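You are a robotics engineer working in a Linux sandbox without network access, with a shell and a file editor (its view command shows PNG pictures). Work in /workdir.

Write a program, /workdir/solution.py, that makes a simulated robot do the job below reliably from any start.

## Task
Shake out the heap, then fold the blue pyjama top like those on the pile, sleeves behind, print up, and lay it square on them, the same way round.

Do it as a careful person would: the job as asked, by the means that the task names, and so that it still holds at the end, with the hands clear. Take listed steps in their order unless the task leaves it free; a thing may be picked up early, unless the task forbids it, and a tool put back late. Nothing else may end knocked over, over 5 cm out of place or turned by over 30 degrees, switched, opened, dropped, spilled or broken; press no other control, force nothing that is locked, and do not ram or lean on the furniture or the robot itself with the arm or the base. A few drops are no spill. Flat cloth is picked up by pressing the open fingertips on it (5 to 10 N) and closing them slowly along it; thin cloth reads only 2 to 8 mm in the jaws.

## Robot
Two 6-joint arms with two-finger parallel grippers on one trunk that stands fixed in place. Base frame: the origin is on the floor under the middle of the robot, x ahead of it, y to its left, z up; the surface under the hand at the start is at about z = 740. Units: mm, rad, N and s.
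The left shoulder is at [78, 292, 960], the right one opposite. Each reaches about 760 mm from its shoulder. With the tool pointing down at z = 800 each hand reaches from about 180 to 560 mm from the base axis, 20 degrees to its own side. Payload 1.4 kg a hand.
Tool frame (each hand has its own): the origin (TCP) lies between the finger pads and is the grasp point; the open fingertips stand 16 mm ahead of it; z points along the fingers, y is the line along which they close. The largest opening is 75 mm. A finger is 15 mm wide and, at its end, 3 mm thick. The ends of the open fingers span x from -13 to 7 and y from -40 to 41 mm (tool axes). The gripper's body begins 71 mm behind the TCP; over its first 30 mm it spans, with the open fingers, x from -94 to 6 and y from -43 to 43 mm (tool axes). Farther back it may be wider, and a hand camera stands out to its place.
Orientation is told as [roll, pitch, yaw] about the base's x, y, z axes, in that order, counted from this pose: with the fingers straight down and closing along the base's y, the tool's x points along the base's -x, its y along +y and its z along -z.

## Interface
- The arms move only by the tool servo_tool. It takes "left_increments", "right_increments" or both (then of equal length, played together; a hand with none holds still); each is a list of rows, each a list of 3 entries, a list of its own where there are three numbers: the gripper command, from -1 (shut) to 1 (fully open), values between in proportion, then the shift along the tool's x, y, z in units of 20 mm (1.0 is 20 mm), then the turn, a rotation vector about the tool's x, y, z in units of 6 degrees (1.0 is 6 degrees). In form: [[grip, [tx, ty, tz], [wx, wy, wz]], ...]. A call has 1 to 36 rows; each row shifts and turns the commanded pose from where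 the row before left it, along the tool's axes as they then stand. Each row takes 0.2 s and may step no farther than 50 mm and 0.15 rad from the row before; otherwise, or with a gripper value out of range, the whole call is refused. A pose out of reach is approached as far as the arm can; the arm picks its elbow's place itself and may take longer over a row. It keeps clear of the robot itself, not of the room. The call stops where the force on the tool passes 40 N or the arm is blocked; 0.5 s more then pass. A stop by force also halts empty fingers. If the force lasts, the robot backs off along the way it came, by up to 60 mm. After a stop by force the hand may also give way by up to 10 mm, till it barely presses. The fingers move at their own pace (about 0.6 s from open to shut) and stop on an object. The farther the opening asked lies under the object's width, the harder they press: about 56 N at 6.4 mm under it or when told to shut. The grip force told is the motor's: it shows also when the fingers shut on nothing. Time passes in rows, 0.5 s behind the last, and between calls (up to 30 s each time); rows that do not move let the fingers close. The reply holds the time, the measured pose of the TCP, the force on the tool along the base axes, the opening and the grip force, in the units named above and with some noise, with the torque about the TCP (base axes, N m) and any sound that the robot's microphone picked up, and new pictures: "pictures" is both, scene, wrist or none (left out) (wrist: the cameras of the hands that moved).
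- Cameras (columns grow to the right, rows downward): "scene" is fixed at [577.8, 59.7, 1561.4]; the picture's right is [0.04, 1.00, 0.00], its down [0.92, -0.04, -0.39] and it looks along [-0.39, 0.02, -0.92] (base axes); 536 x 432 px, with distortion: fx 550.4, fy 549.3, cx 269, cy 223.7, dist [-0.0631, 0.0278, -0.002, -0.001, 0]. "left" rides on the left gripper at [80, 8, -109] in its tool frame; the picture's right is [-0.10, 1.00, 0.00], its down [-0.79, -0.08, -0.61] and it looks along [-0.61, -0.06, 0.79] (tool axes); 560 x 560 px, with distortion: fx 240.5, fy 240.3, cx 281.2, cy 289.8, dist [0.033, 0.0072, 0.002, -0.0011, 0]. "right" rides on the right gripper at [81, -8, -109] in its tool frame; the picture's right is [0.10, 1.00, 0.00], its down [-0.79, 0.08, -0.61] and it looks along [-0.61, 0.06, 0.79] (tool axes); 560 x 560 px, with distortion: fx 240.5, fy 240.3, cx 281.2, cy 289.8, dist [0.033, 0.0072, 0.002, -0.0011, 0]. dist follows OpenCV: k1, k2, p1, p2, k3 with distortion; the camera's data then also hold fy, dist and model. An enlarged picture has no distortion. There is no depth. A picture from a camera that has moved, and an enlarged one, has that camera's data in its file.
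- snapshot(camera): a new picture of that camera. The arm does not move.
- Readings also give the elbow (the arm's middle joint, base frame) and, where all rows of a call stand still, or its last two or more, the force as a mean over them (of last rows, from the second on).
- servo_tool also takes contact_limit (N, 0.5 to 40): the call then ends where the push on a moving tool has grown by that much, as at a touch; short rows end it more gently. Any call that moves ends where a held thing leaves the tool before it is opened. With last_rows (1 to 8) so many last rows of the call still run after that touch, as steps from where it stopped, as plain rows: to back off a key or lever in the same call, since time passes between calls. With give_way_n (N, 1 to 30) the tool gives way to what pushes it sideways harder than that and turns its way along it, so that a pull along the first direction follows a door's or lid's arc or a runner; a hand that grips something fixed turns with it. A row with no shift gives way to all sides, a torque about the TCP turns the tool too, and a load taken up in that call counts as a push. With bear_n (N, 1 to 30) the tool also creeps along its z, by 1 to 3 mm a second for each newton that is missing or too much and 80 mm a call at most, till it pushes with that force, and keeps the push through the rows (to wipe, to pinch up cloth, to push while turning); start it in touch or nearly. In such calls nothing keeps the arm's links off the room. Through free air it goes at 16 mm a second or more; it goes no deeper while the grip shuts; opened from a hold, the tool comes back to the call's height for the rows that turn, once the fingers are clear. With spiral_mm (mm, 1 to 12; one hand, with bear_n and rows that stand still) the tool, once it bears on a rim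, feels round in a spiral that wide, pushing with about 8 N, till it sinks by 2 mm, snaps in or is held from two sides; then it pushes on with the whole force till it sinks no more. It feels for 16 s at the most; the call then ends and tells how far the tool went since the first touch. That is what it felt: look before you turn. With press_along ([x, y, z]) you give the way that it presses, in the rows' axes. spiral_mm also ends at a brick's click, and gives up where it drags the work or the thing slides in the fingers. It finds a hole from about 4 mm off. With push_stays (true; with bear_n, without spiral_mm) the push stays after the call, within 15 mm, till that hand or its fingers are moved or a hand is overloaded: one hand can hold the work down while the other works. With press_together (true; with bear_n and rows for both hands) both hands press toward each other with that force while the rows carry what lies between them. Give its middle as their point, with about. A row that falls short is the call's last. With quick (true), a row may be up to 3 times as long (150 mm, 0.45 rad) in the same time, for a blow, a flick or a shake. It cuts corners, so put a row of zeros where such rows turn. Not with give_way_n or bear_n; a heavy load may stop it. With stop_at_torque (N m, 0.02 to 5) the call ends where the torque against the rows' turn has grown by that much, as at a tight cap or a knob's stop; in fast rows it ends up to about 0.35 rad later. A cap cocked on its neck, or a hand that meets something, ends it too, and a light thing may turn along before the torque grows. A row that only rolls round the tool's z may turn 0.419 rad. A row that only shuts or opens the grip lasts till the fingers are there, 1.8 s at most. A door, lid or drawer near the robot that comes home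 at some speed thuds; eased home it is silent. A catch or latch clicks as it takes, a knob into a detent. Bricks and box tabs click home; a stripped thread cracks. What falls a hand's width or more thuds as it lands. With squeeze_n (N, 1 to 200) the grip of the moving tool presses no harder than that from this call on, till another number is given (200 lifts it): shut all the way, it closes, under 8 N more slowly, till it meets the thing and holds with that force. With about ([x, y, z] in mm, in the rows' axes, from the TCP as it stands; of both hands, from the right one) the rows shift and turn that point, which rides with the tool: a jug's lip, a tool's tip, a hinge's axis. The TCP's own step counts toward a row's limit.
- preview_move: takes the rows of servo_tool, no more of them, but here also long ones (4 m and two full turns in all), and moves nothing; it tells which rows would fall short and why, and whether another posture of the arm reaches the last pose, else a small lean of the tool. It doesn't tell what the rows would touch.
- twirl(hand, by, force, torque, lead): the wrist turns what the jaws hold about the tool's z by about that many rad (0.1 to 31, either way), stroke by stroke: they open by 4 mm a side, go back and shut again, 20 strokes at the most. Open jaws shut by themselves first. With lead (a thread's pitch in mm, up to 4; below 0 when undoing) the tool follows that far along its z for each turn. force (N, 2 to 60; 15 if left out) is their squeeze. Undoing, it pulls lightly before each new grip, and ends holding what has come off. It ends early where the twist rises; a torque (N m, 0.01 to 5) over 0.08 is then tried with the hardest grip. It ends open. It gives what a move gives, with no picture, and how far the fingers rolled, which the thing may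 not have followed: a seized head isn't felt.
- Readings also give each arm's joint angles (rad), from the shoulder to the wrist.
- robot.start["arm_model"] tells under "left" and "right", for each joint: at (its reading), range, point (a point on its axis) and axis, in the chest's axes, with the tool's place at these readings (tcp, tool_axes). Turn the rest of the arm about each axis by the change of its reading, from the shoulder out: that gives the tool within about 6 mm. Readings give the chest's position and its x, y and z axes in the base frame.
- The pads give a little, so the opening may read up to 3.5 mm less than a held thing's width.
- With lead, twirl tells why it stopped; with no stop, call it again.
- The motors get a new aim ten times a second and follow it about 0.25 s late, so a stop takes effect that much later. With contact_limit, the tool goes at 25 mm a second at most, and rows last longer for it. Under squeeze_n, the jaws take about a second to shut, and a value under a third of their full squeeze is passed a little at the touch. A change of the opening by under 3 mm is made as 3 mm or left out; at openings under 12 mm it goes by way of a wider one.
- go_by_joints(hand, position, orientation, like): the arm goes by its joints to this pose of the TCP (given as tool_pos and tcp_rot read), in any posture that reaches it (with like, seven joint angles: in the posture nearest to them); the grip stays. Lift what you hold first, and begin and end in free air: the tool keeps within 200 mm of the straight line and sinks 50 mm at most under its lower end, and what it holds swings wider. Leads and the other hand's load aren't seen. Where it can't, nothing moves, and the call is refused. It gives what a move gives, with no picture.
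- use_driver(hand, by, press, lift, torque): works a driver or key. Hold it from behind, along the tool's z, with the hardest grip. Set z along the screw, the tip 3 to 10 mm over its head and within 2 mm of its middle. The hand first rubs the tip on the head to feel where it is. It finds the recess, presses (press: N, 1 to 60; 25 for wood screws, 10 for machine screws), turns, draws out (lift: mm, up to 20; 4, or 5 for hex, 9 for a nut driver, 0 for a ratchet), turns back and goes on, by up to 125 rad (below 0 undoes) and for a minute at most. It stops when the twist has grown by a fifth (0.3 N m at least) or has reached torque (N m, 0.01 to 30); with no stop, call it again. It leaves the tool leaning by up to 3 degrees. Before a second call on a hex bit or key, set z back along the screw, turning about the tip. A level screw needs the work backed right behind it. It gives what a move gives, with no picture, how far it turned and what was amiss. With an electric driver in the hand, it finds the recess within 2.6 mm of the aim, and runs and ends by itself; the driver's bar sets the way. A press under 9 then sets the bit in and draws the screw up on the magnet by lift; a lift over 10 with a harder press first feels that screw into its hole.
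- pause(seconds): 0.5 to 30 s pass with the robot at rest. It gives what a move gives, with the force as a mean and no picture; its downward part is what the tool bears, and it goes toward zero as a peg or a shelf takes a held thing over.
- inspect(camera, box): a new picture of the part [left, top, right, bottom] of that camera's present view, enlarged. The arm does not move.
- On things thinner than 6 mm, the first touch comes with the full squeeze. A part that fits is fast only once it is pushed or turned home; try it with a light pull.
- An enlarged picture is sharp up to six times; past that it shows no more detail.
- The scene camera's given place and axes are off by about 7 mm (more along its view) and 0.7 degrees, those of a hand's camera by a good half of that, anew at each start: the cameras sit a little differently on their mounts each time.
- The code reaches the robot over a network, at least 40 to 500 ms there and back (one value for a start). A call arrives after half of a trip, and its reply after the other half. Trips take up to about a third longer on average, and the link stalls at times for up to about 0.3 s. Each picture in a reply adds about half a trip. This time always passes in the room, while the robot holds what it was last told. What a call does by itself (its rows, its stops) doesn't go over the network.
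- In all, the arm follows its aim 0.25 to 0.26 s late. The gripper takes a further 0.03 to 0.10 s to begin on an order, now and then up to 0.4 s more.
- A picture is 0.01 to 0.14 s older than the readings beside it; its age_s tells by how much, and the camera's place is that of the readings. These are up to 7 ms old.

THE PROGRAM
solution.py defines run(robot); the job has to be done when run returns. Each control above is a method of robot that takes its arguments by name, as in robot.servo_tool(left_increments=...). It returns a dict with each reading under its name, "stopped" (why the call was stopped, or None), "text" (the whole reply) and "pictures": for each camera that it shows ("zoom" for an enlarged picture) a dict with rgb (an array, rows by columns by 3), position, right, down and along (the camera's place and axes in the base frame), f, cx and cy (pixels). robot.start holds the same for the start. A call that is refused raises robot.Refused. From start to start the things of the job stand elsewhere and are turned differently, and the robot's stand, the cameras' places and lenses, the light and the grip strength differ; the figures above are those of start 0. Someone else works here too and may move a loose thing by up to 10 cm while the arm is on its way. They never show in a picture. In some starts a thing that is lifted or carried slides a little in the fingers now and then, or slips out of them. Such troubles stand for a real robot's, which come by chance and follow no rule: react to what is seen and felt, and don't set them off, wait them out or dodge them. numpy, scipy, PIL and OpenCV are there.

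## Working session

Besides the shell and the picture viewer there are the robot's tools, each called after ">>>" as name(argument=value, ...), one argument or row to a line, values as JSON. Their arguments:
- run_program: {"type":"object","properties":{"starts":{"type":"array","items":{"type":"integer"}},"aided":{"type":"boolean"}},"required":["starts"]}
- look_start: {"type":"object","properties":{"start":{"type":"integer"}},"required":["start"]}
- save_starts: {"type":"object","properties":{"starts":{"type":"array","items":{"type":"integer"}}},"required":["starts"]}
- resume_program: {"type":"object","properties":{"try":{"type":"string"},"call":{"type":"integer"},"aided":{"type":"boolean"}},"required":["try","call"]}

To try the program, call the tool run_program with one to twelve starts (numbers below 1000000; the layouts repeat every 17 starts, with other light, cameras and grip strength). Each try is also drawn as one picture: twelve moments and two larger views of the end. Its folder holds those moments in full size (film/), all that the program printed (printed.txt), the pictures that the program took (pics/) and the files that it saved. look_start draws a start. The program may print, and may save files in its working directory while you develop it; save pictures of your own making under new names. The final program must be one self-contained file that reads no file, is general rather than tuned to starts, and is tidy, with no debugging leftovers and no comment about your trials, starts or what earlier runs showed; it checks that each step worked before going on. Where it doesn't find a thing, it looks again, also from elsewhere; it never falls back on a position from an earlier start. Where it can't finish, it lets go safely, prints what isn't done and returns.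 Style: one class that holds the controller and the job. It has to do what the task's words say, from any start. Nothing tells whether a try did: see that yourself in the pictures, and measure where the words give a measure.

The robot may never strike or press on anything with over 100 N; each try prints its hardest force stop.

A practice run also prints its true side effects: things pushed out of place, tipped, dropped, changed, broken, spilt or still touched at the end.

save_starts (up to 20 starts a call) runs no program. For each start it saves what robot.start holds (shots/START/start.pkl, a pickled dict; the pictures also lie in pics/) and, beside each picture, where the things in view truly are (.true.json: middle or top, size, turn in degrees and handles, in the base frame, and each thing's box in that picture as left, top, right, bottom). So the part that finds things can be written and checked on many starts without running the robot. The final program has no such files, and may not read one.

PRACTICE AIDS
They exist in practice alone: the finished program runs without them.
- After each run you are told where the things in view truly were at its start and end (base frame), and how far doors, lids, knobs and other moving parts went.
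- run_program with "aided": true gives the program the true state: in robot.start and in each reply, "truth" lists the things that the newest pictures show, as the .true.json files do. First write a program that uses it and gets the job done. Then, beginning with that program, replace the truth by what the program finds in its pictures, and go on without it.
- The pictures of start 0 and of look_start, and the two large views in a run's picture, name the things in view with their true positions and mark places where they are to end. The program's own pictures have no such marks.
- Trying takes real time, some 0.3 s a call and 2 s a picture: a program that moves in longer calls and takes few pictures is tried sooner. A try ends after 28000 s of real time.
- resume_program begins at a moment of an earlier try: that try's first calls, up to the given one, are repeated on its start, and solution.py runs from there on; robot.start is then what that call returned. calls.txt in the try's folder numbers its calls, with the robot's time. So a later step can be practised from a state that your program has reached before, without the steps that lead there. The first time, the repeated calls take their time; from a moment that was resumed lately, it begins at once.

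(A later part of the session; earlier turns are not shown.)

```bash
cd /workdir && cat dev/b_arm.py dev/c_eye.py
```

```text
class TopFolder:
    """The controller of both arms and their cameras, and the folding job."""

    def __init__(self, robot):
        self.robot = robot
        self.reply = robot.start
        self.wrist_error = {hand: np.zeros(6) for hand in HANDS}
        self.mount_error = {hand: np.zeros(3) for hand in HANDS}
        self.seat_error = {hand: np.zeros(3) for hand in HANDS}
        self.opening = {hand: float(self.reply[hand + "_finger_gap"]) for hand in HANDS}
        self.sent = {hand: self.read_pose(hand) for hand in HANDS}
        self.white = {}
        self.room_yaw = None
        self.table = None
        self.home = self.pile = None
        self.spread_at = self.halve_at = self.pile_at = None

    # ------------------------------------------------------------------ postures

    def read_pose(self, hand):
        rotation = Rotation.from_euler("xyz", self.reply[hand + "_tcp_rot"]).as_matrix() @ FINGERS_DOWN
        return np.array(self.reply[hand + "_tool_pos"], float), rotation

    def shifted(self, hand, pose, sign):
        """Turns a pose as read into the true one (sign 1), or a true one into its reading (sign -1)."""
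        joints = joints_for(hand, pose)
        return pose_for(hand, joints + sign * self.wrist_error[hand]) if joints[2] > FOREARM_BEND else pose[:2]

    def pose(self, hand):
        return self.shifted(hand, self.read_pose(hand), 1)

    def aim(self, hand):
        return self.shifted(hand, self.sent[hand], 1)

    def strains(self, poses, floor=TABLE_Z):
        """By how much poses (about mm) pass the margins kept from the joints' ends, the platform and the table.

        The second result tells how far the two arms come inside the margin between them.
        """
        own, centres = [], {}
        for hand, pose in poses.items():
            joints = joints_for(hand, pose)
            centres[hand] = spheres(hand, pose, joints)
            joints = joints - self.wrist_error[hand]
            beyond = np.abs(centres[hand][:, :2]) - PLATFORM[:2]
            clear = np.sqrt((np.maximum(beyond, 0) ** 2).sum(axis=1) + (centres[hand][:, 2] - PLATFORM[2]) ** 2)
            clear += 0.6 * np.clip(beyond.max(axis=1), -60, 0)
            own += [(0.1 - np.minimum(joints - JOINT_MIN, JOINT_MAX - joints)) * 120, PLATFORM_GAP - clear,
                    TABLE_GAP + floor - centres[hand][:, 2]]
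        mutual = 45 - sphere_gaps(centres["left"], centres["right"]).min(axis=1) if len(poses) == 2 else np.zeros(1)
        return np.maximum(np.concatenate(own), 0), np.maximum(mutual, 0)

    def arranged(self, points, wishes, guesses=None, twist=15.0, lean=25.0, level=1.0, floor=TABLE_Z, rises=(0,)):
        """Poses with the fingertips at points that fit the arms, turned as near to the wished rotations as can be.

        twist and lean tell by how many degrees they may readily differ; level, how far (sine) the closing line may
        slope. Gives the cost and the poses; the cost is infinite where they do not fit.
        """
        hands, guesses = list(points), guesses or wishes

        def poses_of(values):
            return {hand: on_tips(points[hand], from_rotvec(values[3 * index:][:3]) @ guesses[hand])
                    for index, hand in enumerate(hands)}

        def misfit(values):
            poses = poses_of(values)
            parts = [values / 1.2]
            for rise in rises:
                own, mutual = self.strains({hand: raised(pose, rise) for hand, pose in poses.items()}, floor)
                parts += [own, mutual / 8]
            for hand, (_, rotation) in poses.items():
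                turned = wrap(bearing(rotation[:, 1]) - bearing(wishes[hand][:, 1]))
                parts += [[turned / twist, rotation[2, 1] / level], (rotation - wishes[hand])[:, 2] / np.radians(lean)]
            return np.concatenate(parts)

        fit = least_squares(misfit, np.zeros(3 * len(hands)), x_scale=0.3, ftol=1e-3, xtol=1e-3, max_nfev=40)
        poses = poses_of(fit.x)
        own, mutual = self.strains(poses, floor)
        return (fit.cost if own.max() < 7 and mutual.max() < 38 else np.inf), poses

    def eased(self, hand, pose):
        """The pose, leant and turned as far as the arm needs to fit."""
        if self.strains({hand: pose})[0].max() < 7:
            return pose
        point = tips_of(pose) - UP * 9 * abs(pose[1][2, 0])
        cost, poses = self.arranged({hand: point}, {hand: pose[1]})
        if np.isinf(cost):
            raise Unfinished("a place is out of the %s arm's reach" % hand)
        return poses[hand]

    # ------------------------------------------------------------------ moves

    def play(self, paths, **options):
        """Plays lists of (position, rotation, opening), one entry a row; tells whether all of it was done."""
        count = len(next(iter(paths.values())))
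        if count > 36:
            return (self.play({hand: path[:count // 2] for hand, path in paths.items()}, **options)
                    and self.play({hand: path[count // 2:] for hand, path in paths.items()}, **options))
        ends, rows = {}, {}
        for hand, path in paths.items():
            position, rotation = self.sent[hand]
            rows[hand + "_increments"] = steps = []
            for entry in path:
                next_position, next_rotation = self.shifted(hand, entry, -1)
                steps.append([float(np.clip(entry[2] / 37.5 - 1, -1, 1)),
                              (rotation.T @ (next_position - position) / 20).tolist(),
                              (to_rotvec(rotation.T @ next_rotation) / np.radians(6)).tolist()])
                position, rotation = next_position, next_rotation
            ends[hand] = position, rotation
        self.reply = self.robot.servo_tool(**rows, **options)
        done = not self.reply["stopped"] and "out of reach" not in self.reply["text"]
        for hand, path in paths.items():
            self.sent[hand] = ends[hand] if done else self.read_pose(hand)
            self.opening[hand] = path[-1][2]
        return done

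    @staticmethod
    def between(hand, start, end, count, by_joints):
        shares = np.arange(1, count + 1) / count
        if by_joints:
            first, last = joints_for(hand, start), joints_for(hand, end)
            return [pose_for(hand, first + (last - first) * share) for share in shares]
        twist = to_rotvec(start[1].T @ end[1])
        return [(start[0] + (end[0] - start[0]) * share, start[1] @ from_rotvec(twist * share)) for share in shares]

    def rows_through(self, ways, step, by_joints=False, max_turn=0.135):
        """Cuts equally long lists of poses into rows that the hands can play together."""
        paths = {hand: [] for hand in ways}
        here = {hand: self.aim(hand) for hand in ways}
        for index in range(len(next(iter(ways.values())))):
            count = 1
            while True:
                legs = {hand: self.between(hand, here[hand], ways[hand][index], count, by_joints) for hand in ways}
                need = max(max(np.linalg.norm(b[0] - a[0]) / step, np.linalg.norm(to_rotvec(a[1].T @ b[1])) / max_turn)
                           for hand, leg in legs.items() for a, b in zip([here[hand]] + leg, leg))
                if need <= 1:
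                    break
                if count > 100:
                    raise Unfinished("there is no smooth way to a pose")
                count = max(count + 1, int(count * need))
            for hand, leg in legs.items():
                paths[hand] += [pose + (self.opening[hand],) for pose in leg]
                here[hand] = leg[-1]
        return paths

    def move(self, ways, step=45.0, by_joints=False, settle=0, **options):
        """Moves hands through poses ({hand: pose or list of poses}), then rests for some rows."""
        ways = {hand: [self.eased(hand, pose) for pose in (way if isinstance(way, list) else [way])]
                for hand, way in ways.items()}
        paths = self.rows_through(ways, step, by_joints, 0.4 if options.get("quick") else 0.135)
        return self.play({hand: path + path[-1:] * settle for hand, path in paths.items()}, **options)

    def least_gap(self, paths):
        """The least free space between the arms along paths; a hand that has none stands still."""
        count = len(next(iter(paths.values())))
        return min(gap_between({hand: paths[hand][row] if hand in paths else self.aim(hand) for hand in HANDS})
                   for row in range(count))

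    def travel(self, poses, **options):
        """Moves free hands to poses by their joints: together, or one after the other where that is safer."""
        ways = {hand: [self.eased(hand, pose)] for hand, pose in poses.items()}
        if len(poses) == 2:
            plans = [ways] + [{hand: (way if hand == first else [self.aim(hand)]) + way for hand, way in ways.items()}
                              for first in HANDS]
            ways = max(plans, key=lambda plan: min(self.least_gap(self.rows_through(plan, 45, True)), 45) // 5)
        return self.move(ways, by_joints=True, settle=1, **options)

    def jaws(self, hands, opening):
        return self.play({hand: [self.aim(hand) + (opening,)] for hand in hands})

    def holds(self, hand):
        return self.opening[hand] == 0 and 0.7 < self.reply[hand + "_finger_gap"] < 20

    def park(self, hand):
        self.travel({hand: radial_pose(hand, 230, 0, 1090, 25)})

    # --------------------------------------------------------------- cameras

    def view_of(self, camera, picture):
        """A picture with its lens and, for a hand's camera, the joints and the camera's seat on the tool."""
        left, _, right = np.linalg.svd(np.array([picture["right"], picture["down"], picture["along"]], float).T)
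        view = dict(camera=camera, rgb=self.balanced(camera, picture["rgb"]), position=np.array(picture["position"], float),
                    rotation=left @ right, dist=np.array(picture.get("dist", np.zeros(5)), float),
                    lens=np.array([[picture["f"], 0, picture["cx"]],
                                   [0, picture.get("fy", picture["f"]), picture["cy"]], [0, 0, 1]], float))
        if camera in HANDS:
            position, rotation = self.read_pose(camera)
            view["joints"] = joints_for(camera, (position, rotation))
            view["seat"] = rotation.T @ (view["position"] - position), rotation.T @ view["rotation"]
        view["lines"] = self.find_lines(view)
        return view

    def balanced(self, camera, rgb):
        """The picture with the pale surroundings of that camera's first picture as grey of value 1."""
        rgb = rgb.astype(np.float32)
        if camera not in self.white:
            value = rgb.mean(axis=2)
            self.white[camera] = np.median(rgb[value > np.percentile(value, 75)], axis=0)
        return rgb / self.white[camera]

    @staticmethod
    def rays(view, pixels):
        """Unit rays through pixels, in the camera's axes."""
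        flat = cv2.undistortPoints(np.asarray(pixels, float).reshape(-1, 1, 2), view["lens"], view["dist"])
        rays = np.c_[flat.reshape(-1, 2), np.ones(len(flat))]
        return rays / np.linalg.norm(rays, axis=1)[:, None]

    @staticmethod
    def project(view, points):
        """Pixels at which points appear; far outside the picture for points that the lens doesn't cover."""
        local = (points - view["position"]) @ view["rotation"]
        depth = np.maximum(local[..., 2], 1e-3)
        x, y = local[..., 0] / depth, local[..., 1] / depth
        covered = x * x + y * y < 3.5
        x, y = np.where(covered, x, 2.0), np.where(covered, y, 2.0)
        k1, k2, p1, p2, k3 = view["dist"]
        r2 = x * x + y * y
        gain = 1 + r2 * (k1 + r2 * (k2 + r2 * k3))
        u = view["lens"][0, 0] * (x * gain + 2 * p1 * x * y + p2 * (r2 + 2 * x * x)) + view["lens"][0, 2]
        v = view["lens"][1, 1] * (y * gain + p1 * (r2 + 2 * y * y) + 2 * p2 * x * y) + view["lens"][1, 2]
        return np.where(covered, u, -99).astype(np.float32), np.where(covered, v, -99).astype(np.float32)

    def find_lines(self, view):
        """Straight edges of the room: the rays to their two ends and their lengths in pixels."""
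        rgb = cv2.GaussianBlur(view["rgb"], (0, 0), 0.8)
        grey = rgb.mean(axis=2)
        white = np.percentile(grey, 99)
        stretched = np.clip((grey / white - 0.25) * 340, 0, 255).astype(np.uint8)
        found = cv2.createLineSegmentDetector(0, 0.8, 0.6, 0.6).detect(stretched)[0]
        ends = np.zeros((0, 2, 2)) if found is None else found.reshape(-1, 2, 2)
        other = (rgb.max(axis=2) < 0.3 * white) | (rgb[..., 2] > 1.3 * rgb[..., 0])
        other = cv2.dilate(other.astype(np.uint8), np.ones((9, 9)))
        along = ends[:, :1] + (ends[:, 1:] - ends[:, :1]) * np.linspace(0, 1, 7)[:, None]
        on_other = ndimage.map_coordinates(other, [along[..., 1], along[..., 0]], order=0, mode="nearest")
        length = np.linalg.norm(ends[:, 0] - ends[:, 1], axis=1)
        keep = (length > 18) & (on_other.mean(axis=1) < 0.5)
        if not keep.any():
            return np.zeros((0, 3)), np.zeros((0, 3)), np.zeros(0)
        return self.rays(view, ends[keep, 0]), self.rays(view, ends[keep, 1]), length[keep]

    @staticmethod
    def line_planes(view):
        """Normals of the planes through the camera and each line, and how far (rad) each may be off."""
        first, second, length = view["lines"]
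        normals = np.cross(first, second)
        return normals / np.linalg.norm(normals, axis=1)[:, None], 0.002 + 0.35 / length

    def line_score(self, view, rotations, blur):
        """How well the lines run along the room's axes under each camera-to-room rotation."""
        normals, error = self.line_planes(view)
        off = np.abs(np.einsum("mij,nj->mni", rotations, normals)).min(axis=2)
        return (np.sqrt(view["lines"][2]) * np.exp(-0.5 * (off / np.hypot(error, blur)) ** 2)).sum(axis=1)

    def align(self, view, guess, leeway, blurs):
        """Refines a camera-to-room rotation on the lines; gives it with its information matrix."""
        normals, error = self.line_planes(view)
        rotation = guess
        for blur in blurs:
            turned = normals @ rotation.T
            axis = np.abs(turned).argmin(axis=1)
            off, spread = turned[np.arange(len(turned)), axis], np.hypot(error, blur)
            weight = 1 / spread ** 2 / (1 + (off / spread / 2) ** 2) ** 2
            slope = np.cross(turned, np.eye(3)[axis])
            information = slope.T @ (slope * weight[:, None]) + np.eye(3) / leeway ** 2
            pull = slope.T @ (weight * off) + to_rotvec(rotation @ guess.T) / leeway ** 2
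            rotation = from_rotvec(-np.linalg.solve(information, pull)) @ rotation
        return rotation, information

    def camera_pose(self, view, wrist_error, mount_error):
        position, rotation = pose_for(view["camera"], view["joints"] + wrist_error)
        seat = view["seat"][0] + self.seat_error[view["camera"]]
        return position + rotation @ seat, rotation @ from_rotvec(mount_error) @ view["seat"][1]

    def seat_camera(self, hand, views):
        """Finds where a camera truly sits on its hand from where the open fingertips show in its views."""
        views = [view for view in views if view["camera"] == hand]
        grey = np.max([cv2.GaussianBlur(view["rgb"].mean(axis=2), (0, 0), 0.6) for view in views], axis=0)
        seat, rotation = views[0]["seat"]
        on_tool = dict(views[0], position=seat, rotation=from_rotvec(self.mount_error[hand]) @ rotation)
        tips = []
        for side in (-1, 1):
            grid = Frame((0, side * OPEN_TIP[1]), 0, (-35, 30), (-18, 18), 0.25)
            patch = cv2.remap(grey, *self.project(on_tool, grid.points(OPEN_TIP[2])), cv2.INTER_LINEAR)
            finger = grid.cells(patch <= (np.percentile(patch, 3) + np.percentile(patch, 80)) / 2)
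            tips.append(at_height(grid.xy(*finger[finger[:, 0] > finger[:, 0].max() - 2].mean(axis=0)), OPEN_TIP[2]))
        scale = 2 * OPEN_TIP[1] / np.linalg.norm(tips[1] - tips[0])
        error = OPEN_TIP * (1, 0, 1) - scale * (np.mean(tips, axis=0) - seat) - seat
        if np.linalg.norm(error) < 20:
            self.seat_error[hand] = error

    def calibrate(self, views):
        """Finds the room's yaw and the offsets of the wrist joints from the room's straight lines."""
        views = [view for view in views if view["camera"] in HANDS and len(view["lines"][2]) > 10]
        span = np.radians(np.arange(-7.5, 7.6, 1.5))
        leans = from_rotvec(np.stack(np.meshgrid(span, span, [0.0]), -1).reshape(-1, 3))
        yaws = np.arange(-45, 45, 1.5)
        tries = np.array([turn(2, -yaw) for yaw in yaws])[:, None] @ leans
        scores = [self.line_score(view, tries.reshape(-1, 3, 3) @ view["rotation"], 0.012).reshape(len(yaws), -1)
                  for view in views]
        yaw = yaws[np.argmax(ndimage.gaussian_filter1d(sum(score.max(axis=1) for score in scores), 1, mode="wrap"))]
        tries = (np.array([turn(2, -yaw - step) for step in np.arange(-6, 6.1, 1.5)])[:, None] @ leans).reshape(-1, 3, 3)
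        measured = []
        for view in views:
            guesses = tries @ view["rotation"]
            best = np.argsort(-self.line_score(view, guesses, 0.012))[:6]
            fits = [self.align(view, guess, 0.07, (0.02, 0.012, 0.008, 0.004, 0.002, 0, 0)) for guess in guesses[best]]
            rotation, information = max(fits, key=lambda fit: self.line_score(view, fit[0][None], 0.002)[0])
            spread = np.linalg.inv(information) + np.eye(3) * np.radians(0.25) ** 2
            measured.append((view, rotation, np.linalg.cholesky(np.linalg.inv(spread)).T))

        def unpack(values, hand):
            own = values[1 + 6 * HANDS.index(hand):][:6]
            return np.r_[0, 0, 0, own[:3]], own[3:]

        def misfit(values):
            parts = [values[1:] / np.radians([3, 3, 3, 0.4, 0.4, 0.4] * 2)]
            for view, rotation, weight in measured:
                modelled = turn(2, -values[0]) @ self.camera_pose(view, *unpack(values, view["camera"]))[1]
                off = weight @ to_rotvec(rotation @ modelled.T)
                parts.append(off / (1 + off @ off / 9) ** 0.4)
            return np.concatenate(parts)

        fit = least_squares(misfit, np.r_[yaw, np.zeros(12)], x_scale=np.r_[1, np.full(12, 0.02)])
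        self.room_yaw = fit.x[0]
        for hand in HANDS:
            self.wrist_error[hand], self.mount_error[hand] = unpack(fit.x, hand)
            self.seat_camera(hand, views)

    def locate(self, view):
        """Gives a view its true place and axes."""
        to_room = turn(2, -self.room_yaw)
        if view["camera"] in HANDS:
            hand = view["camera"]
            _, rotation = self.camera_pose(view, self.wrist_error[hand], self.mount_error[hand])
            refined = to_room.T @ self.align(view, to_room @ rotation, 0.007, (0.015, 0.008, 0.004, 0.002, 0))[0]
            sag = to_rotvec(refined @ rotation.T)[:2] @ unit(np.degrees(view["joints"][0]) + 90)
            wrist_error = self.wrist_error[hand] + [0, 0, 0, sag, 0, 0]
            view["position"] = self.camera_pose(view, wrist_error, self.mount_error[hand])[0]
            view["rotation"] = refined
        return view
```

```bash
cd /workdir && cat dev/d_map.py dev/e_hand.py dev/f_room.py
```

```text
    @staticmethod
    def colours(view):
        """Masks of a picture, by name: the blue top, the pile, its top garment, the print's moon and the robot's parts."""
        def filled(mask):
            return ndimage.binary_fill_holes(cv2.morphologyEx(mask.astype(np.uint8), cv2.MORPH_CLOSE, np.ones((3, 3))))

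        if "masks" not in view:
            rgb = cv2.GaussianBlur(view["rgb"], (0, 0), 0.7)
            red, green, blue = rgb.transpose(2, 0, 1)
            ground = (blue > 1.45 * red + 0.015) & (blue > 1.15 * green)
            coloured = rgb.max(axis=2) > 1.5 * rgb.min(axis=2) + 0.03
            top, moon = filled(ground), (red > 1.4 * blue + 0.02) & (green > 0.75 * red) & (green < red)
            dark = ~top & ~coloured & (rgb.max(axis=2) < 0.4)
            dark = cv2.dilate(cv2.morphologyEx(dark.astype(np.uint8), cv2.MORPH_OPEN, np.ones((4, 4))), np.ones((7, 7))) > 0
            enclosed = cv2.morphologyEx((ground | dark).astype(np.uint8), cv2.MORPH_CLOSE, np.ones((21, 21))) > 0
            view["masks"] = dict(top=top, pile=filled(coloured | ground), upper=filled(red > 1.9 * blue + 0.02) & ~top, moon=moon,
                                 print=moon | enclosed & (red > 0.75 * blue) & ~dark, clear=~dark)
        return view["masks"]

    def on_grid(self, view, grid, z, *names):
        """Which cells of a grid at height z a view shows, and which of them lie in the named masks."""
        masks, (u, v) = self.colours(view), self.project(view, grid.points(z))
        return [cv2.remap(masks["clear"].astype(np.uint8), u, v, cv2.INTER_NEAREST) > 0] + [
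            cv2.remap(masks[name].astype(np.float32), u, v, cv2.INTER_LINEAR, borderMode=cv2.BORDER_REPLICATE) > 0.5
            for name in names]

    def outline_shift(self, view, outline, point, spread):
        """How far an outline (grid, mask, z, name) lies off near a point in a close view, and how well it then fits."""
        grid, mask, z, name = outline
        patch = Frame(point, 0, *[(-2 * spread, 2 * spread)] * 2, 1.0)
        seen, blue = self.on_grid(view, patch, z, name)
        wider = Frame(point, 0, *[(-2 * spread - 24, 2 * spread + 24)] * 2, 1.0)
        cells = (grid.st(wider.points(z)) - (grid.s[0], grid.t[0])) / grid.cell
        known = ndimage.map_coordinates(mask.astype(np.float32), cells.transpose(2, 0, 1), order=1)
        weight = seen * np.exp(-np.add.outer(patch.s ** 2, patch.t ** 2) / (2 * spread ** 2))
        if weight.sum() < 300:
            return np.zeros(2), 1.0
        match = cv2.matchTemplate(2 * known - 1, (weight * (2 * blue - 1) / weight.sum()).astype(np.float32), cv2.TM_CCORR)
        shifts = np.stack(np.meshgrid(*[np.arange(24, -25, -1.0)] * 2, indexing="ij"), axis=-1)
        best = np.unravel_index(np.argmax(match - 3.3e-3 / spread * (shifts ** 2).sum(axis=2)), match.shape)
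        return shifts[best], float(match[best])

    def patches(self, views, grid, heights, name):
        """The patches of a grid that lie in a mask at each height and in each view that shows them, largest first."""
        inside, outside = np.zeros(grid.shape, bool), np.zeros(grid.shape, bool)
        for view, z in itertools.product(views, heights):
            seen, within = self.on_grid(view, grid, z, name)
            inside |= seen & within
            outside |= seen & ~within
        labels = ndimage.label(ndimage.binary_opening(inside & ~outside))[0]
        order = np.argsort(-np.bincount(labels.ravel())[1:])[:6]
        return [ndimage.binary_fill_holes(labels == index + 1) for index in order]

    def silhouette(self, views, grid, z):
        """The cells of a grid at height z that the blue top covers."""
        return (self.patches(views, grid, [z], "top") + [np.zeros(grid.shape, bool)])[0]

    def match(self, view, name, heights, pattern, guess, shift, twist):
        """How well a pattern fits a mask at all of some heights near a guessed frame, and the frame where it fits best."""
        half = len(pattern) // 2
        grid = guess.grid(*[(-shift - 2 * half, shift + 2 * half + 1)] * 2)
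        seen, inside = np.all([self.on_grid(view, grid, z, name) for z in heights], axis=0)
        picture = cv2.GaussianBlur((seen * (2.0 * inside - 1)).astype(np.float32), (0, 0), 0.8)
        turned = (cv2.warpAffine(pattern, cv2.getRotationMatrix2D((half, half), angle, 1), pattern.shape)
                  for angle in range(-twist, twist + 1, 2))
        fits = np.array([cv2.matchTemplate(picture, weights, cv2.TM_CCORR) for weights in turned])
        peak = np.maximum(fits - fits.max() + 0.06, 0)
        labels = ndimage.label(peak)[0]
        angle, s, t = ndimage.center_of_mass(peak * (labels == labels.flat[fits.argmax()]))
        return fits.max(), guess.moved(grid.cell * s - shift, grid.cell * t - shift, 2 * angle - twist)

    def print_frame(self, view, guess, z, shift=120, twist=30):
        """The garment's frame near a guess, from its print at height z, or None if the view doesn't show enough of it."""
        score, frame = self.match(view, "print", [z], print_pattern(), guess.moved(*MOON), shift, twist)
        return frame.moved(*-MOON) if score > 0.2 else None

    def pictures_from(self, poses):
        self.travel(poses, pictures="wrist")
        return [self.locate(self.view_of(hand, self.reply["pictures"][hand])) for hand in poses]

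    def look(self, centre, back=260.0, height=1110.0):
        """The views of both hands' cameras from where they overlook a place."""
        radii = {hand: np.clip(np.linalg.norm(centre - ARM_BASE[hand][:2]) - back, 200, 420) for hand in HANDS}
        return self.pictures_from({hand: radial_pose(hand, radii[hand], azimuth(hand, centre), height, 27) for hand in HANDS})

    def look_down(self, centre, hand="right", height=1120.0):
        """The view of one hand's camera from as nearly above a place as its arm gets."""
        radius, outward = np.linalg.norm(centre - ARM_BASE[hand][:2]), azimuth(hand, centre)
        for back in range(20, 600, 20):
            rotation = attitude(outward, np.degrees(np.arctan2(back, height - PILE_Z)) - 14)
            pose = at_height(centre - back * unit(outward), height) - rotation @ CAMERA, rotation
            if back > radius - 250 or self.strains({hand: pose})[0].max() < 4:
                return self.pictures_from({hand: pose})[0]
        raise Unfinished("a place is too far away to be seen")


    # ---------------------------------------------------------------- grasps

    def grasps_at(self, points, closings, twist=15.0, tilt=5.0, floor=TABLE_Z):
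        """Poses with level fingertips at points that close about along bearings (None: any), or None."""
        choices = []
        for hand, point in points.items():
            outward = azimuth(hand, point)
            off = 0.0 if closings[hand] is None else wrap(closings[hand] - 90 - outward, 180)
            offs = [off] + ([off - np.sign(off) * 180] if abs(off) > 60 else [])
            choices.append([(attitude(outward + off, tilt), attitude(outward + off / 2, 20)) for off in offs])
        options = [self.arranged(points, *({hand: own[part] for hand, own in zip(points, choice)} for part in (0, 1)),
                                 twist=twist, level=0.04, floor=floor, rises=(0, 50))
                   for choice in itertools.product(*choices)]
        cost, poses = min(options, key=lambda option: option[0])
        return poses if np.isfinite(cost) else None

    def ways_through(self, stations, turned=0.0, heading=None, twist=15.0):
        """Poses through stations ({hand: fingertip point}, tilt) for hands that turn their load by so many degrees.

        The fingers lean toward the heading, or away from the arm's base.
        """
        last = {hand: self.aim(hand)[1] for hand in stations[0][0]}
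        closings = {hand: bearing(rotation[:, 1]) + turned for hand, rotation in last.items()}
        ways = {hand: [] for hand in last}
        for points, tilt in stations:
            toward = {hand: azimuth(hand, point) if heading is None else heading for hand, point in points.items()}
            wishes = {hand: attitude(toward[hand], tilt, closings[hand] - 90 - toward[hand]) for hand in points}
            cost, poses = self.arranged(points, wishes, last, twist=twist)
            if np.isinf(cost):
                raise Unfinished("the arms cannot carry the top along its way %s" % points)
            for hand, pose in poses.items():
                ways[hand].append(pose)
                last[hand] = pose[1]
        return ways

    def close_view(self, hand):
        view = self.view_of(hand, self.reply["pictures"][hand])
        view["position"], view["rotation"] = self.camera_pose(view, self.wrist_error[hand], self.mount_error[hand])
        return view

    def corrections(self, grasps, outline, spread, mark):
        """From hands above their grasps: by how much each has to shift to meet the outline, and the print, as planned."""
        shifts = {}
        for hand in grasps:
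            view, point = self.close_view(hand), tips_of(grasps[hand])
            shift, match = self.outline_shift(view, outline, point, spread)
            if match < 0.55:
                raise Setback("the top no longer lies as it was seen")
            slant = (point - view["position"])[:2] / (view["position"][2] - point[2])
            shifts[hand] = shift - slant * (slant @ shift) / (slant @ slant + 0.5) if match > 0.8 else np.zeros(2)
            seen = mark and self.print_frame(view, mark[0], mark[1], 30, 10)
            if seen:
                along, moved = unit(mark[2]), seen.xy(*MOON) - mark[0].xy(*MOON)
                shifts[hand] += along * np.clip(along @ (moved - shifts[hand]), -25, 25)
                self.note("mark", moved, round(wrap(seen.heading - mark[0].heading), 1))
            self.note("shift", hand, shift, shifts[hand], round(match, 2))
        return shifts

    def press_and_close(self, grasps, opening, force):
        """Lowers the open fingertips on cloth, presses, and closes them along it."""
        if not self.move({hand: (position + at_height(-16 * rotation[:2, 2], 22), rotation)
                          for hand, (position, rotation) in grasps.items()}, step=30, settle=2):
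            return
        paths = {}
        for hand in grasps:
            position, rotation = self.aim(hand)
            aim = position + at_height(0.7 * np.clip(position - self.pose(hand)[0], -12, 12), -22)
            paths[hand] = [(aim - UP * sink, rotation, opening) for sink in (-4, 6, 12, 12)]
        if not self.play(paths):
            return
        for hand in grasps:
            position, rotation = self.aim(hand)
            give = np.sum((position - ARM_BASE[hand])[:2] ** 2) / ARM_STIFFNESS
            aim = at_height(position, self.pose(hand)[0][2] - np.clip(force * give, 9, 30))
            paths[hand] = [(aim, rotation, opening * share) for share in (1, 1, 0)]
        self.play(paths)

    def pinch(self, grasps, outline, opening, hover=70.0, force=7.0, spread=22, mark=None):
        """Pinches up cloth with each hand, after a close look at it; a hand that misses tries again, wider and harder.

        mark is the garment's frame, the print's height and the bearing along which the print places the hands.
        """
        if grasps is None:
            raise Setback("the top cannot be reached as it lies")
        missing = grasps
        for attempt in range(3):
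            for hand in missing:
                self.opening[hand] = opening + 8 * attempt
            if self.travel({hand: raised(pose, hover) for hand, pose in missing.items()}, pictures="wrist"):
                if attempt == 0:
                    shifts = self.corrections(grasps, outline, spread, mark)
                    missing = {hand: (pose[0] + at_height(shifts[hand], 0), pose[1]) for hand, pose in grasps.items()}
                self.press_and_close(missing, opening + 8 * attempt, force + 1.5 * attempt)
            missing = {hand: pose for hand, pose in missing.items() if not self.holds(hand)}
            if not missing:
                return
            self.note("missed", list(missing))
            self.jaws(missing, opening)
        raise Setback("a pinch finds no cloth")

    def carry(self, ways, **options):
        """Moves hands that hold cloth, and checks that they still do."""
        done = self.move(ways, **options)
        if not all(self.holds(hand) for hand in ways):
            raise Setback("the cloth slipped out of a hand")
        if not done:
            raise Setback("an arm was stopped")

    def hands_apart(self):
        return np.linalg.norm(np.subtract(*(tips_of(self.pose(hand)) for hand in HANDS))[:2])

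    def let_go(self, hands=HANDS, opening=26.0, rise=70.0):
        self.jaws(hands, opening)
        self.move(self.ways_through([({hand: tips_of(self.aim(hand)) + UP * rise for hand in hands}, 10)], twist=40))

    def shake(self, stroke, times):
        aims = {hand: self.aim(hand) for hand in HANDS}
        self.play({hand: [(position - UP * share * stroke, rotation, 0.0) for share in [1, 0] * times]
                   for hand, (position, rotation) in aims.items()}, quick=True)

    @staticmethod
    def abreast(frame, stations, width, floor=TABLE_Z):
        """Stations of both hands side by side, from (s, height over the floor, tilt) in a frame."""
        return [({hand: at_height(frame.xy(s, side * width / 2), floor + height) for hand, side in zip(HANDS, (1, -1))}, tilt)
                for s, height, tilt in stations]

    def pair(self, frame, stations, width, toe_in, spins=(0, 0)):
        """Poses of both hands abreast that lean along a frame's heading, turned toward each other by toe_in."""
        return {hand: [self.eased(hand, on_tips(points[hand], attitude(frame.heading - side * toe_in, tilt, spin)))
                       for points, tilt in self.abreast(frame, stations, width)]
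                for hand, side, spin in zip(HANDS, (1, -1), spins)}

    # ------------------------------------------------------------------ room

    def survey(self):
        """Calibrates the cameras, and finds the heap, the pile and the table; gives the heap's outline."""
        views = [self.view_of(hand, self.reply["pictures"][hand]) for hand in HANDS]
        for left, right in SURVEY:
            self.travel({"left": radial_pose("left", *left), "right": radial_pose("right", *right)}, pictures="wrist")
            views += [self.view_of(hand, self.reply["pictures"][hand]) for hand in HANDS]
        self.calibrate(views)
        views = [self.locate(view) for view in views]
        self.home = self.pile = self.see_pile(Frame(next(self.search(views, "upper", PILE_Z, ["right"])), 0))
        outline = self.find_top(views[2:])
        self.find_table(views, np.array([self.home.origin, self.cells_of(outline).mean(axis=0)]))
        return outline

    def search(self, views, name, z, hands):
        """Gives the middles of a mask's patches within reach of hands: first those in views, then looking round."""
        grid = Frame((0, 0), 0, (-400, 900), (-1150, 1000), 5.0)
        near = np.any([np.linalg.norm(grid.points(z) - ARM_BASE[hand], axis=2) < 850 for hand in hands], axis=0)
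        for left, right in ((0, -95), (45, -50), (-30, 0), (None, None)):
            for patch in self.patches(views, grid, [z], name):
                if 6000 < patch.sum() * grid.cell ** 2 < 160000 and near[patch].mean() > 0.7:
                    yield grid.cells(patch).mean(axis=0)
            if left is not None:
                views = self.pictures_from({"left": radial_pose("left", 240, left, 1130, 18),
                                            "right": radial_pose("right", 240, right, 1130, 12)})
        raise Unfinished("the %s is not to be seen" % ("blue top" if name == "top" else "pile"))

    def find_top(self, views, z=TABLE_Z + 4):
        """The outline (grid, mask, z, name) of the blue top; looks again until the views show all of it."""
        for back in (260, 340, 180):
            grid = Frame(next(self.search(views, "top", z, HANDS)), 0)
            mask = self.silhouette(views, grid, z)
            seen = np.any([self.on_grid(view, grid, z)[0] for view in views], axis=0)
            if mask.any() and seen[ndimage.binary_dilation(mask, iterations=3)].mean() > 0.995:
                break
            views = self.look(grid.origin, back)
        self.views = views
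        return grid, mask, z, "top"

    @staticmethod
    def cells_of(outline):
        return outline[0].xy(*outline[0].cells(outline[1]).T)

    def pile_in(self, view, frame, covered):
        """The pile's frame (toward the collars) near a guessed one, or None if a view doesn't show enough of it."""
        name, heights, half = (("pile", (TABLE_Z + 10, PILE_Z + 18), (110, 92)) if covered else
                               ("upper", (PILE_Z - 12, PILE_Z - 2), (104, 85)))
        for shift, twist in ((120, 44 if covered else 90), (20, 16)):
            score, frame = self.match(view, name, heights, box_pattern(half), frame, shift, twist)
        grid = frame.grid((-100, 100), (-80, 80))
        moon = grid.cells(self.on_grid(view, grid, heights[1], "moon")[1])
        self.note("pile score", round(float(score), 2), len(moon))
        if score < 0.55 or len(moon) < 100:
            return None
        frame = frame.moved(0, 0, 180 * (moon[:, 0].mean() > 0))
        return Frame(frame.origin, wrap(frame.heading))

    def see_pile(self, guess, covered=False, hand="right"):
        """The pile's frame, seen from above; looks again, and then round the table, if it isn't near a guess."""
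        view = self.look_down(guess.origin, hand)
        others = self.search([view], "top" if covered else "upper", PILE_Z, [hand])
        while not (found := self.pile_in(view, guess, covered)):
            guess = Frame(next(others), guess.heading)
            view = self.look_down(guess.origin, hand)
        return found

    def find_table(self, views, things):
        """Finds the table's edges as the nearest sharp lines along the room's axes beyond things that lie on it."""
        ends = []
        for view in views:
            rays = np.stack(view["lines"][:2], axis=1) @ view["rotation"].T
            rays = rays[(rays[..., 2] < -0.2).all(axis=1) & (view["lines"][2] > 30)]
            points = view["position"] - rays / rays[..., 2:] * (view["position"][2] - TABLE_Z)
            shares = np.linspace(0.1, 0.9, 9)[:, None]
            u, v = self.project(view, points[:, :1] * shares + points[:, 1:] * (1 - shares))
            step = cv2.morphologyEx(cv2.GaussianBlur(view["rgb"].mean(axis=2), (0, 0), 1), cv2.MORPH_GRADIENT, np.ones((5, 5)))
            ends.append(points[np.median(ndimage.map_coordinates(step, [v, u], order=1), axis=1) > 0.05, :, :2])
        ends = np.concatenate(ends)
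        ends = ends[np.linalg.norm(ends[:, :, None] - things, axis=3).max(axis=1).min(axis=1) > 260]
        self.table = []
        for heading in self.room_yaw + np.arange(4) * 90:
            outward, along = Frame((0, 0), heading).st(ends).transpose(2, 1, 0)
            inside = Frame((0, 0), heading).st(things)
            keep = (np.ptp(outward, axis=0) < 0.05 * np.ptp(along, axis=0)) & (outward[0] > inside[:, 0].max() + 90)
            lengths = np.ptp(np.clip(along, inside[:, 1].min() - 130, inside[:, 1].max() + 130), axis=0)[keep]
            offsets = outward.mean(axis=0)[keep]
            edges = offsets[(np.abs(offsets[:, None] - offsets) < 12) @ lengths > 250]
            self.table.append((unit(heading), np.median(edges[edges < edges.min() + 20]) if len(edges) else inside[:, 0].max() + 150))

    def on_table(self, xy):
        """How far points lie inside the table's edges."""
        return np.min([edge - xy @ outward for outward, edge in self.table], axis=0)

    def off_walls(self, xy):
        """How far points lie from the table's edges that face away from the robot; a wall may stand there."""
        return np.min([edge - xy @ outward for outward, edge in self.table if edge > 0], axis=0)

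    @staticmethod
    def off_pile(xy, origin, heading):
        """How far points lie outside a pile at a place."""
        along, across = ((np.abs(((xy - origin) * unit(heading + turned)).sum(axis=-1))) for turned in (0, 90))
        return np.maximum(along - PILE_HALF[0], across - PILE_HALF[1])

    def places(self, usual, cloth, reaches, avoid=None):
        """Places near the usual one (x, y, heading) for a step, best first: costs, origins, headings and cloth points.

        The cloth points (s, t) are to lie on the table and off the pile to avoid. reaches gives, for each hand, points
        (s, t) with the farthest they may be from its base and the nearest they may be to the platform.
        """
        x, y, twist = np.mgrid[-150:211:15, -390:391:15, -30:31:5].reshape(3, -1)
        origins = np.c_[x, y] + usual[:2]
        headings = usual[2] + twist + np.mean([azimuth(hand, origins) - azimuth(hand, usual[:2]) for hand in HANDS], axis=0)

        def placed(points):
            points = np.array(points, float)[:, None]
            return origins + points[..., :1] * unit(headings) + points[..., 1:2] * unit(headings + 90)

        cloth = placed(cloth)
        excess = [(10 - self.on_table(cloth)) / 15]
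        if avoid:
            excess.append((40 - self.off_pile(cloth, avoid.origin, avoid.heading)) / 10)
        for hand, points in reaches.items():
            farthest, nearest = np.array(points).T[2:, :, None]
            excess += [(np.linalg.norm(placed(points) - ARM_BASE[hand][:2], axis=2) - farthest) / 8,
                       (nearest - off_platform(placed(points))) / 6]
        costs = (np.hypot(x, y) / 100) ** 2 + (twist / 12) ** 2 + (np.maximum(np.concatenate(excess), 0) ** 2).sum(axis=0)
        best = np.arange(0, len(costs), 13) + costs.reshape(-1, 13).argmin(axis=1)
        best = best[np.argsort(costs[best])[:400]]
        return costs[best], origins[best], headings[best], cloth[:, best]

    def plan_layout(self):
        """Chooses where the top is spread, where it is folded in half, and where the pile takes it."""
        def both_sides(points):
            return [(s, side * t) for s, t in points for side in (1, -1)]

        reaches = {hand: [(s - 500, side * t, farthest, nearest) for s, t, farthest, nearest in
                          [(660, 250, 720, 0), (345, 250, 650, 45), (620, 135, 640, 0), (715, 135, 750, 0), (312, 135, 650, 45)]]
                   for hand, side in zip(HANDS, (1, -1))}
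        _, origins, headings, _ = self.places((500, -10, 0), both_sides([(-190, 155), (-110, 215), (70, 200), (200, 55)]),
                                              reaches, self.home)
        self.spread_at = Frame(origins[0], headings[0]).moved(-500, 0)
        start = HALF_LAY[0][0] - 114
        reaches = {"left": [(-104, 140, 640, 45), (start, 140, 740, 0), (-92, -94, 610, 80)],
                   "right": [(-104, -140, 640, 60), (start, -140, 740, 0), (58, -94, 610, 80)]}
        cloth = both_sides([(-114, 160), (-50, 190), (10, 200), (60, 160), (90, 110), (114, 55), (114, 0), (-114, 80)])
        costs, origins, headings, cloth = self.places((530, 126, -55), cloth, reaches, self.home)
        reaches = {"left": [(-80, -90, 650, 75), (-80, 103, 740, 0)], "right": [(75, -90, 640, 75), (0, 0, 570, 110)]}
        pile_costs, piles, pile_headings, _ = self.places((480, -210, -60), both_sides([PILE_HALF, -PILE_HALF]), reaches)
        self.pushes_home = self.push_costs((480, -210, -60))
        pile_costs = pile_costs + 0.7 * self.pushes_home(np.c_[piles, pile_headings][None])[0]
        clear = self.off_pile(cloth[:, :, None], piles, pile_headings).min(axis=0)
        costs = costs[:, None] + pile_costs + (np.maximum(45 - clear, 0) / 6) ** 2
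        half, pile = np.unravel_index(costs.argmin(), costs.shape)
        self.halve_at = Frame(origins[half], headings[half]).moved(-114, 0)
        self.pile_at = Frame(piles[pile], pile_headings[pile])
```

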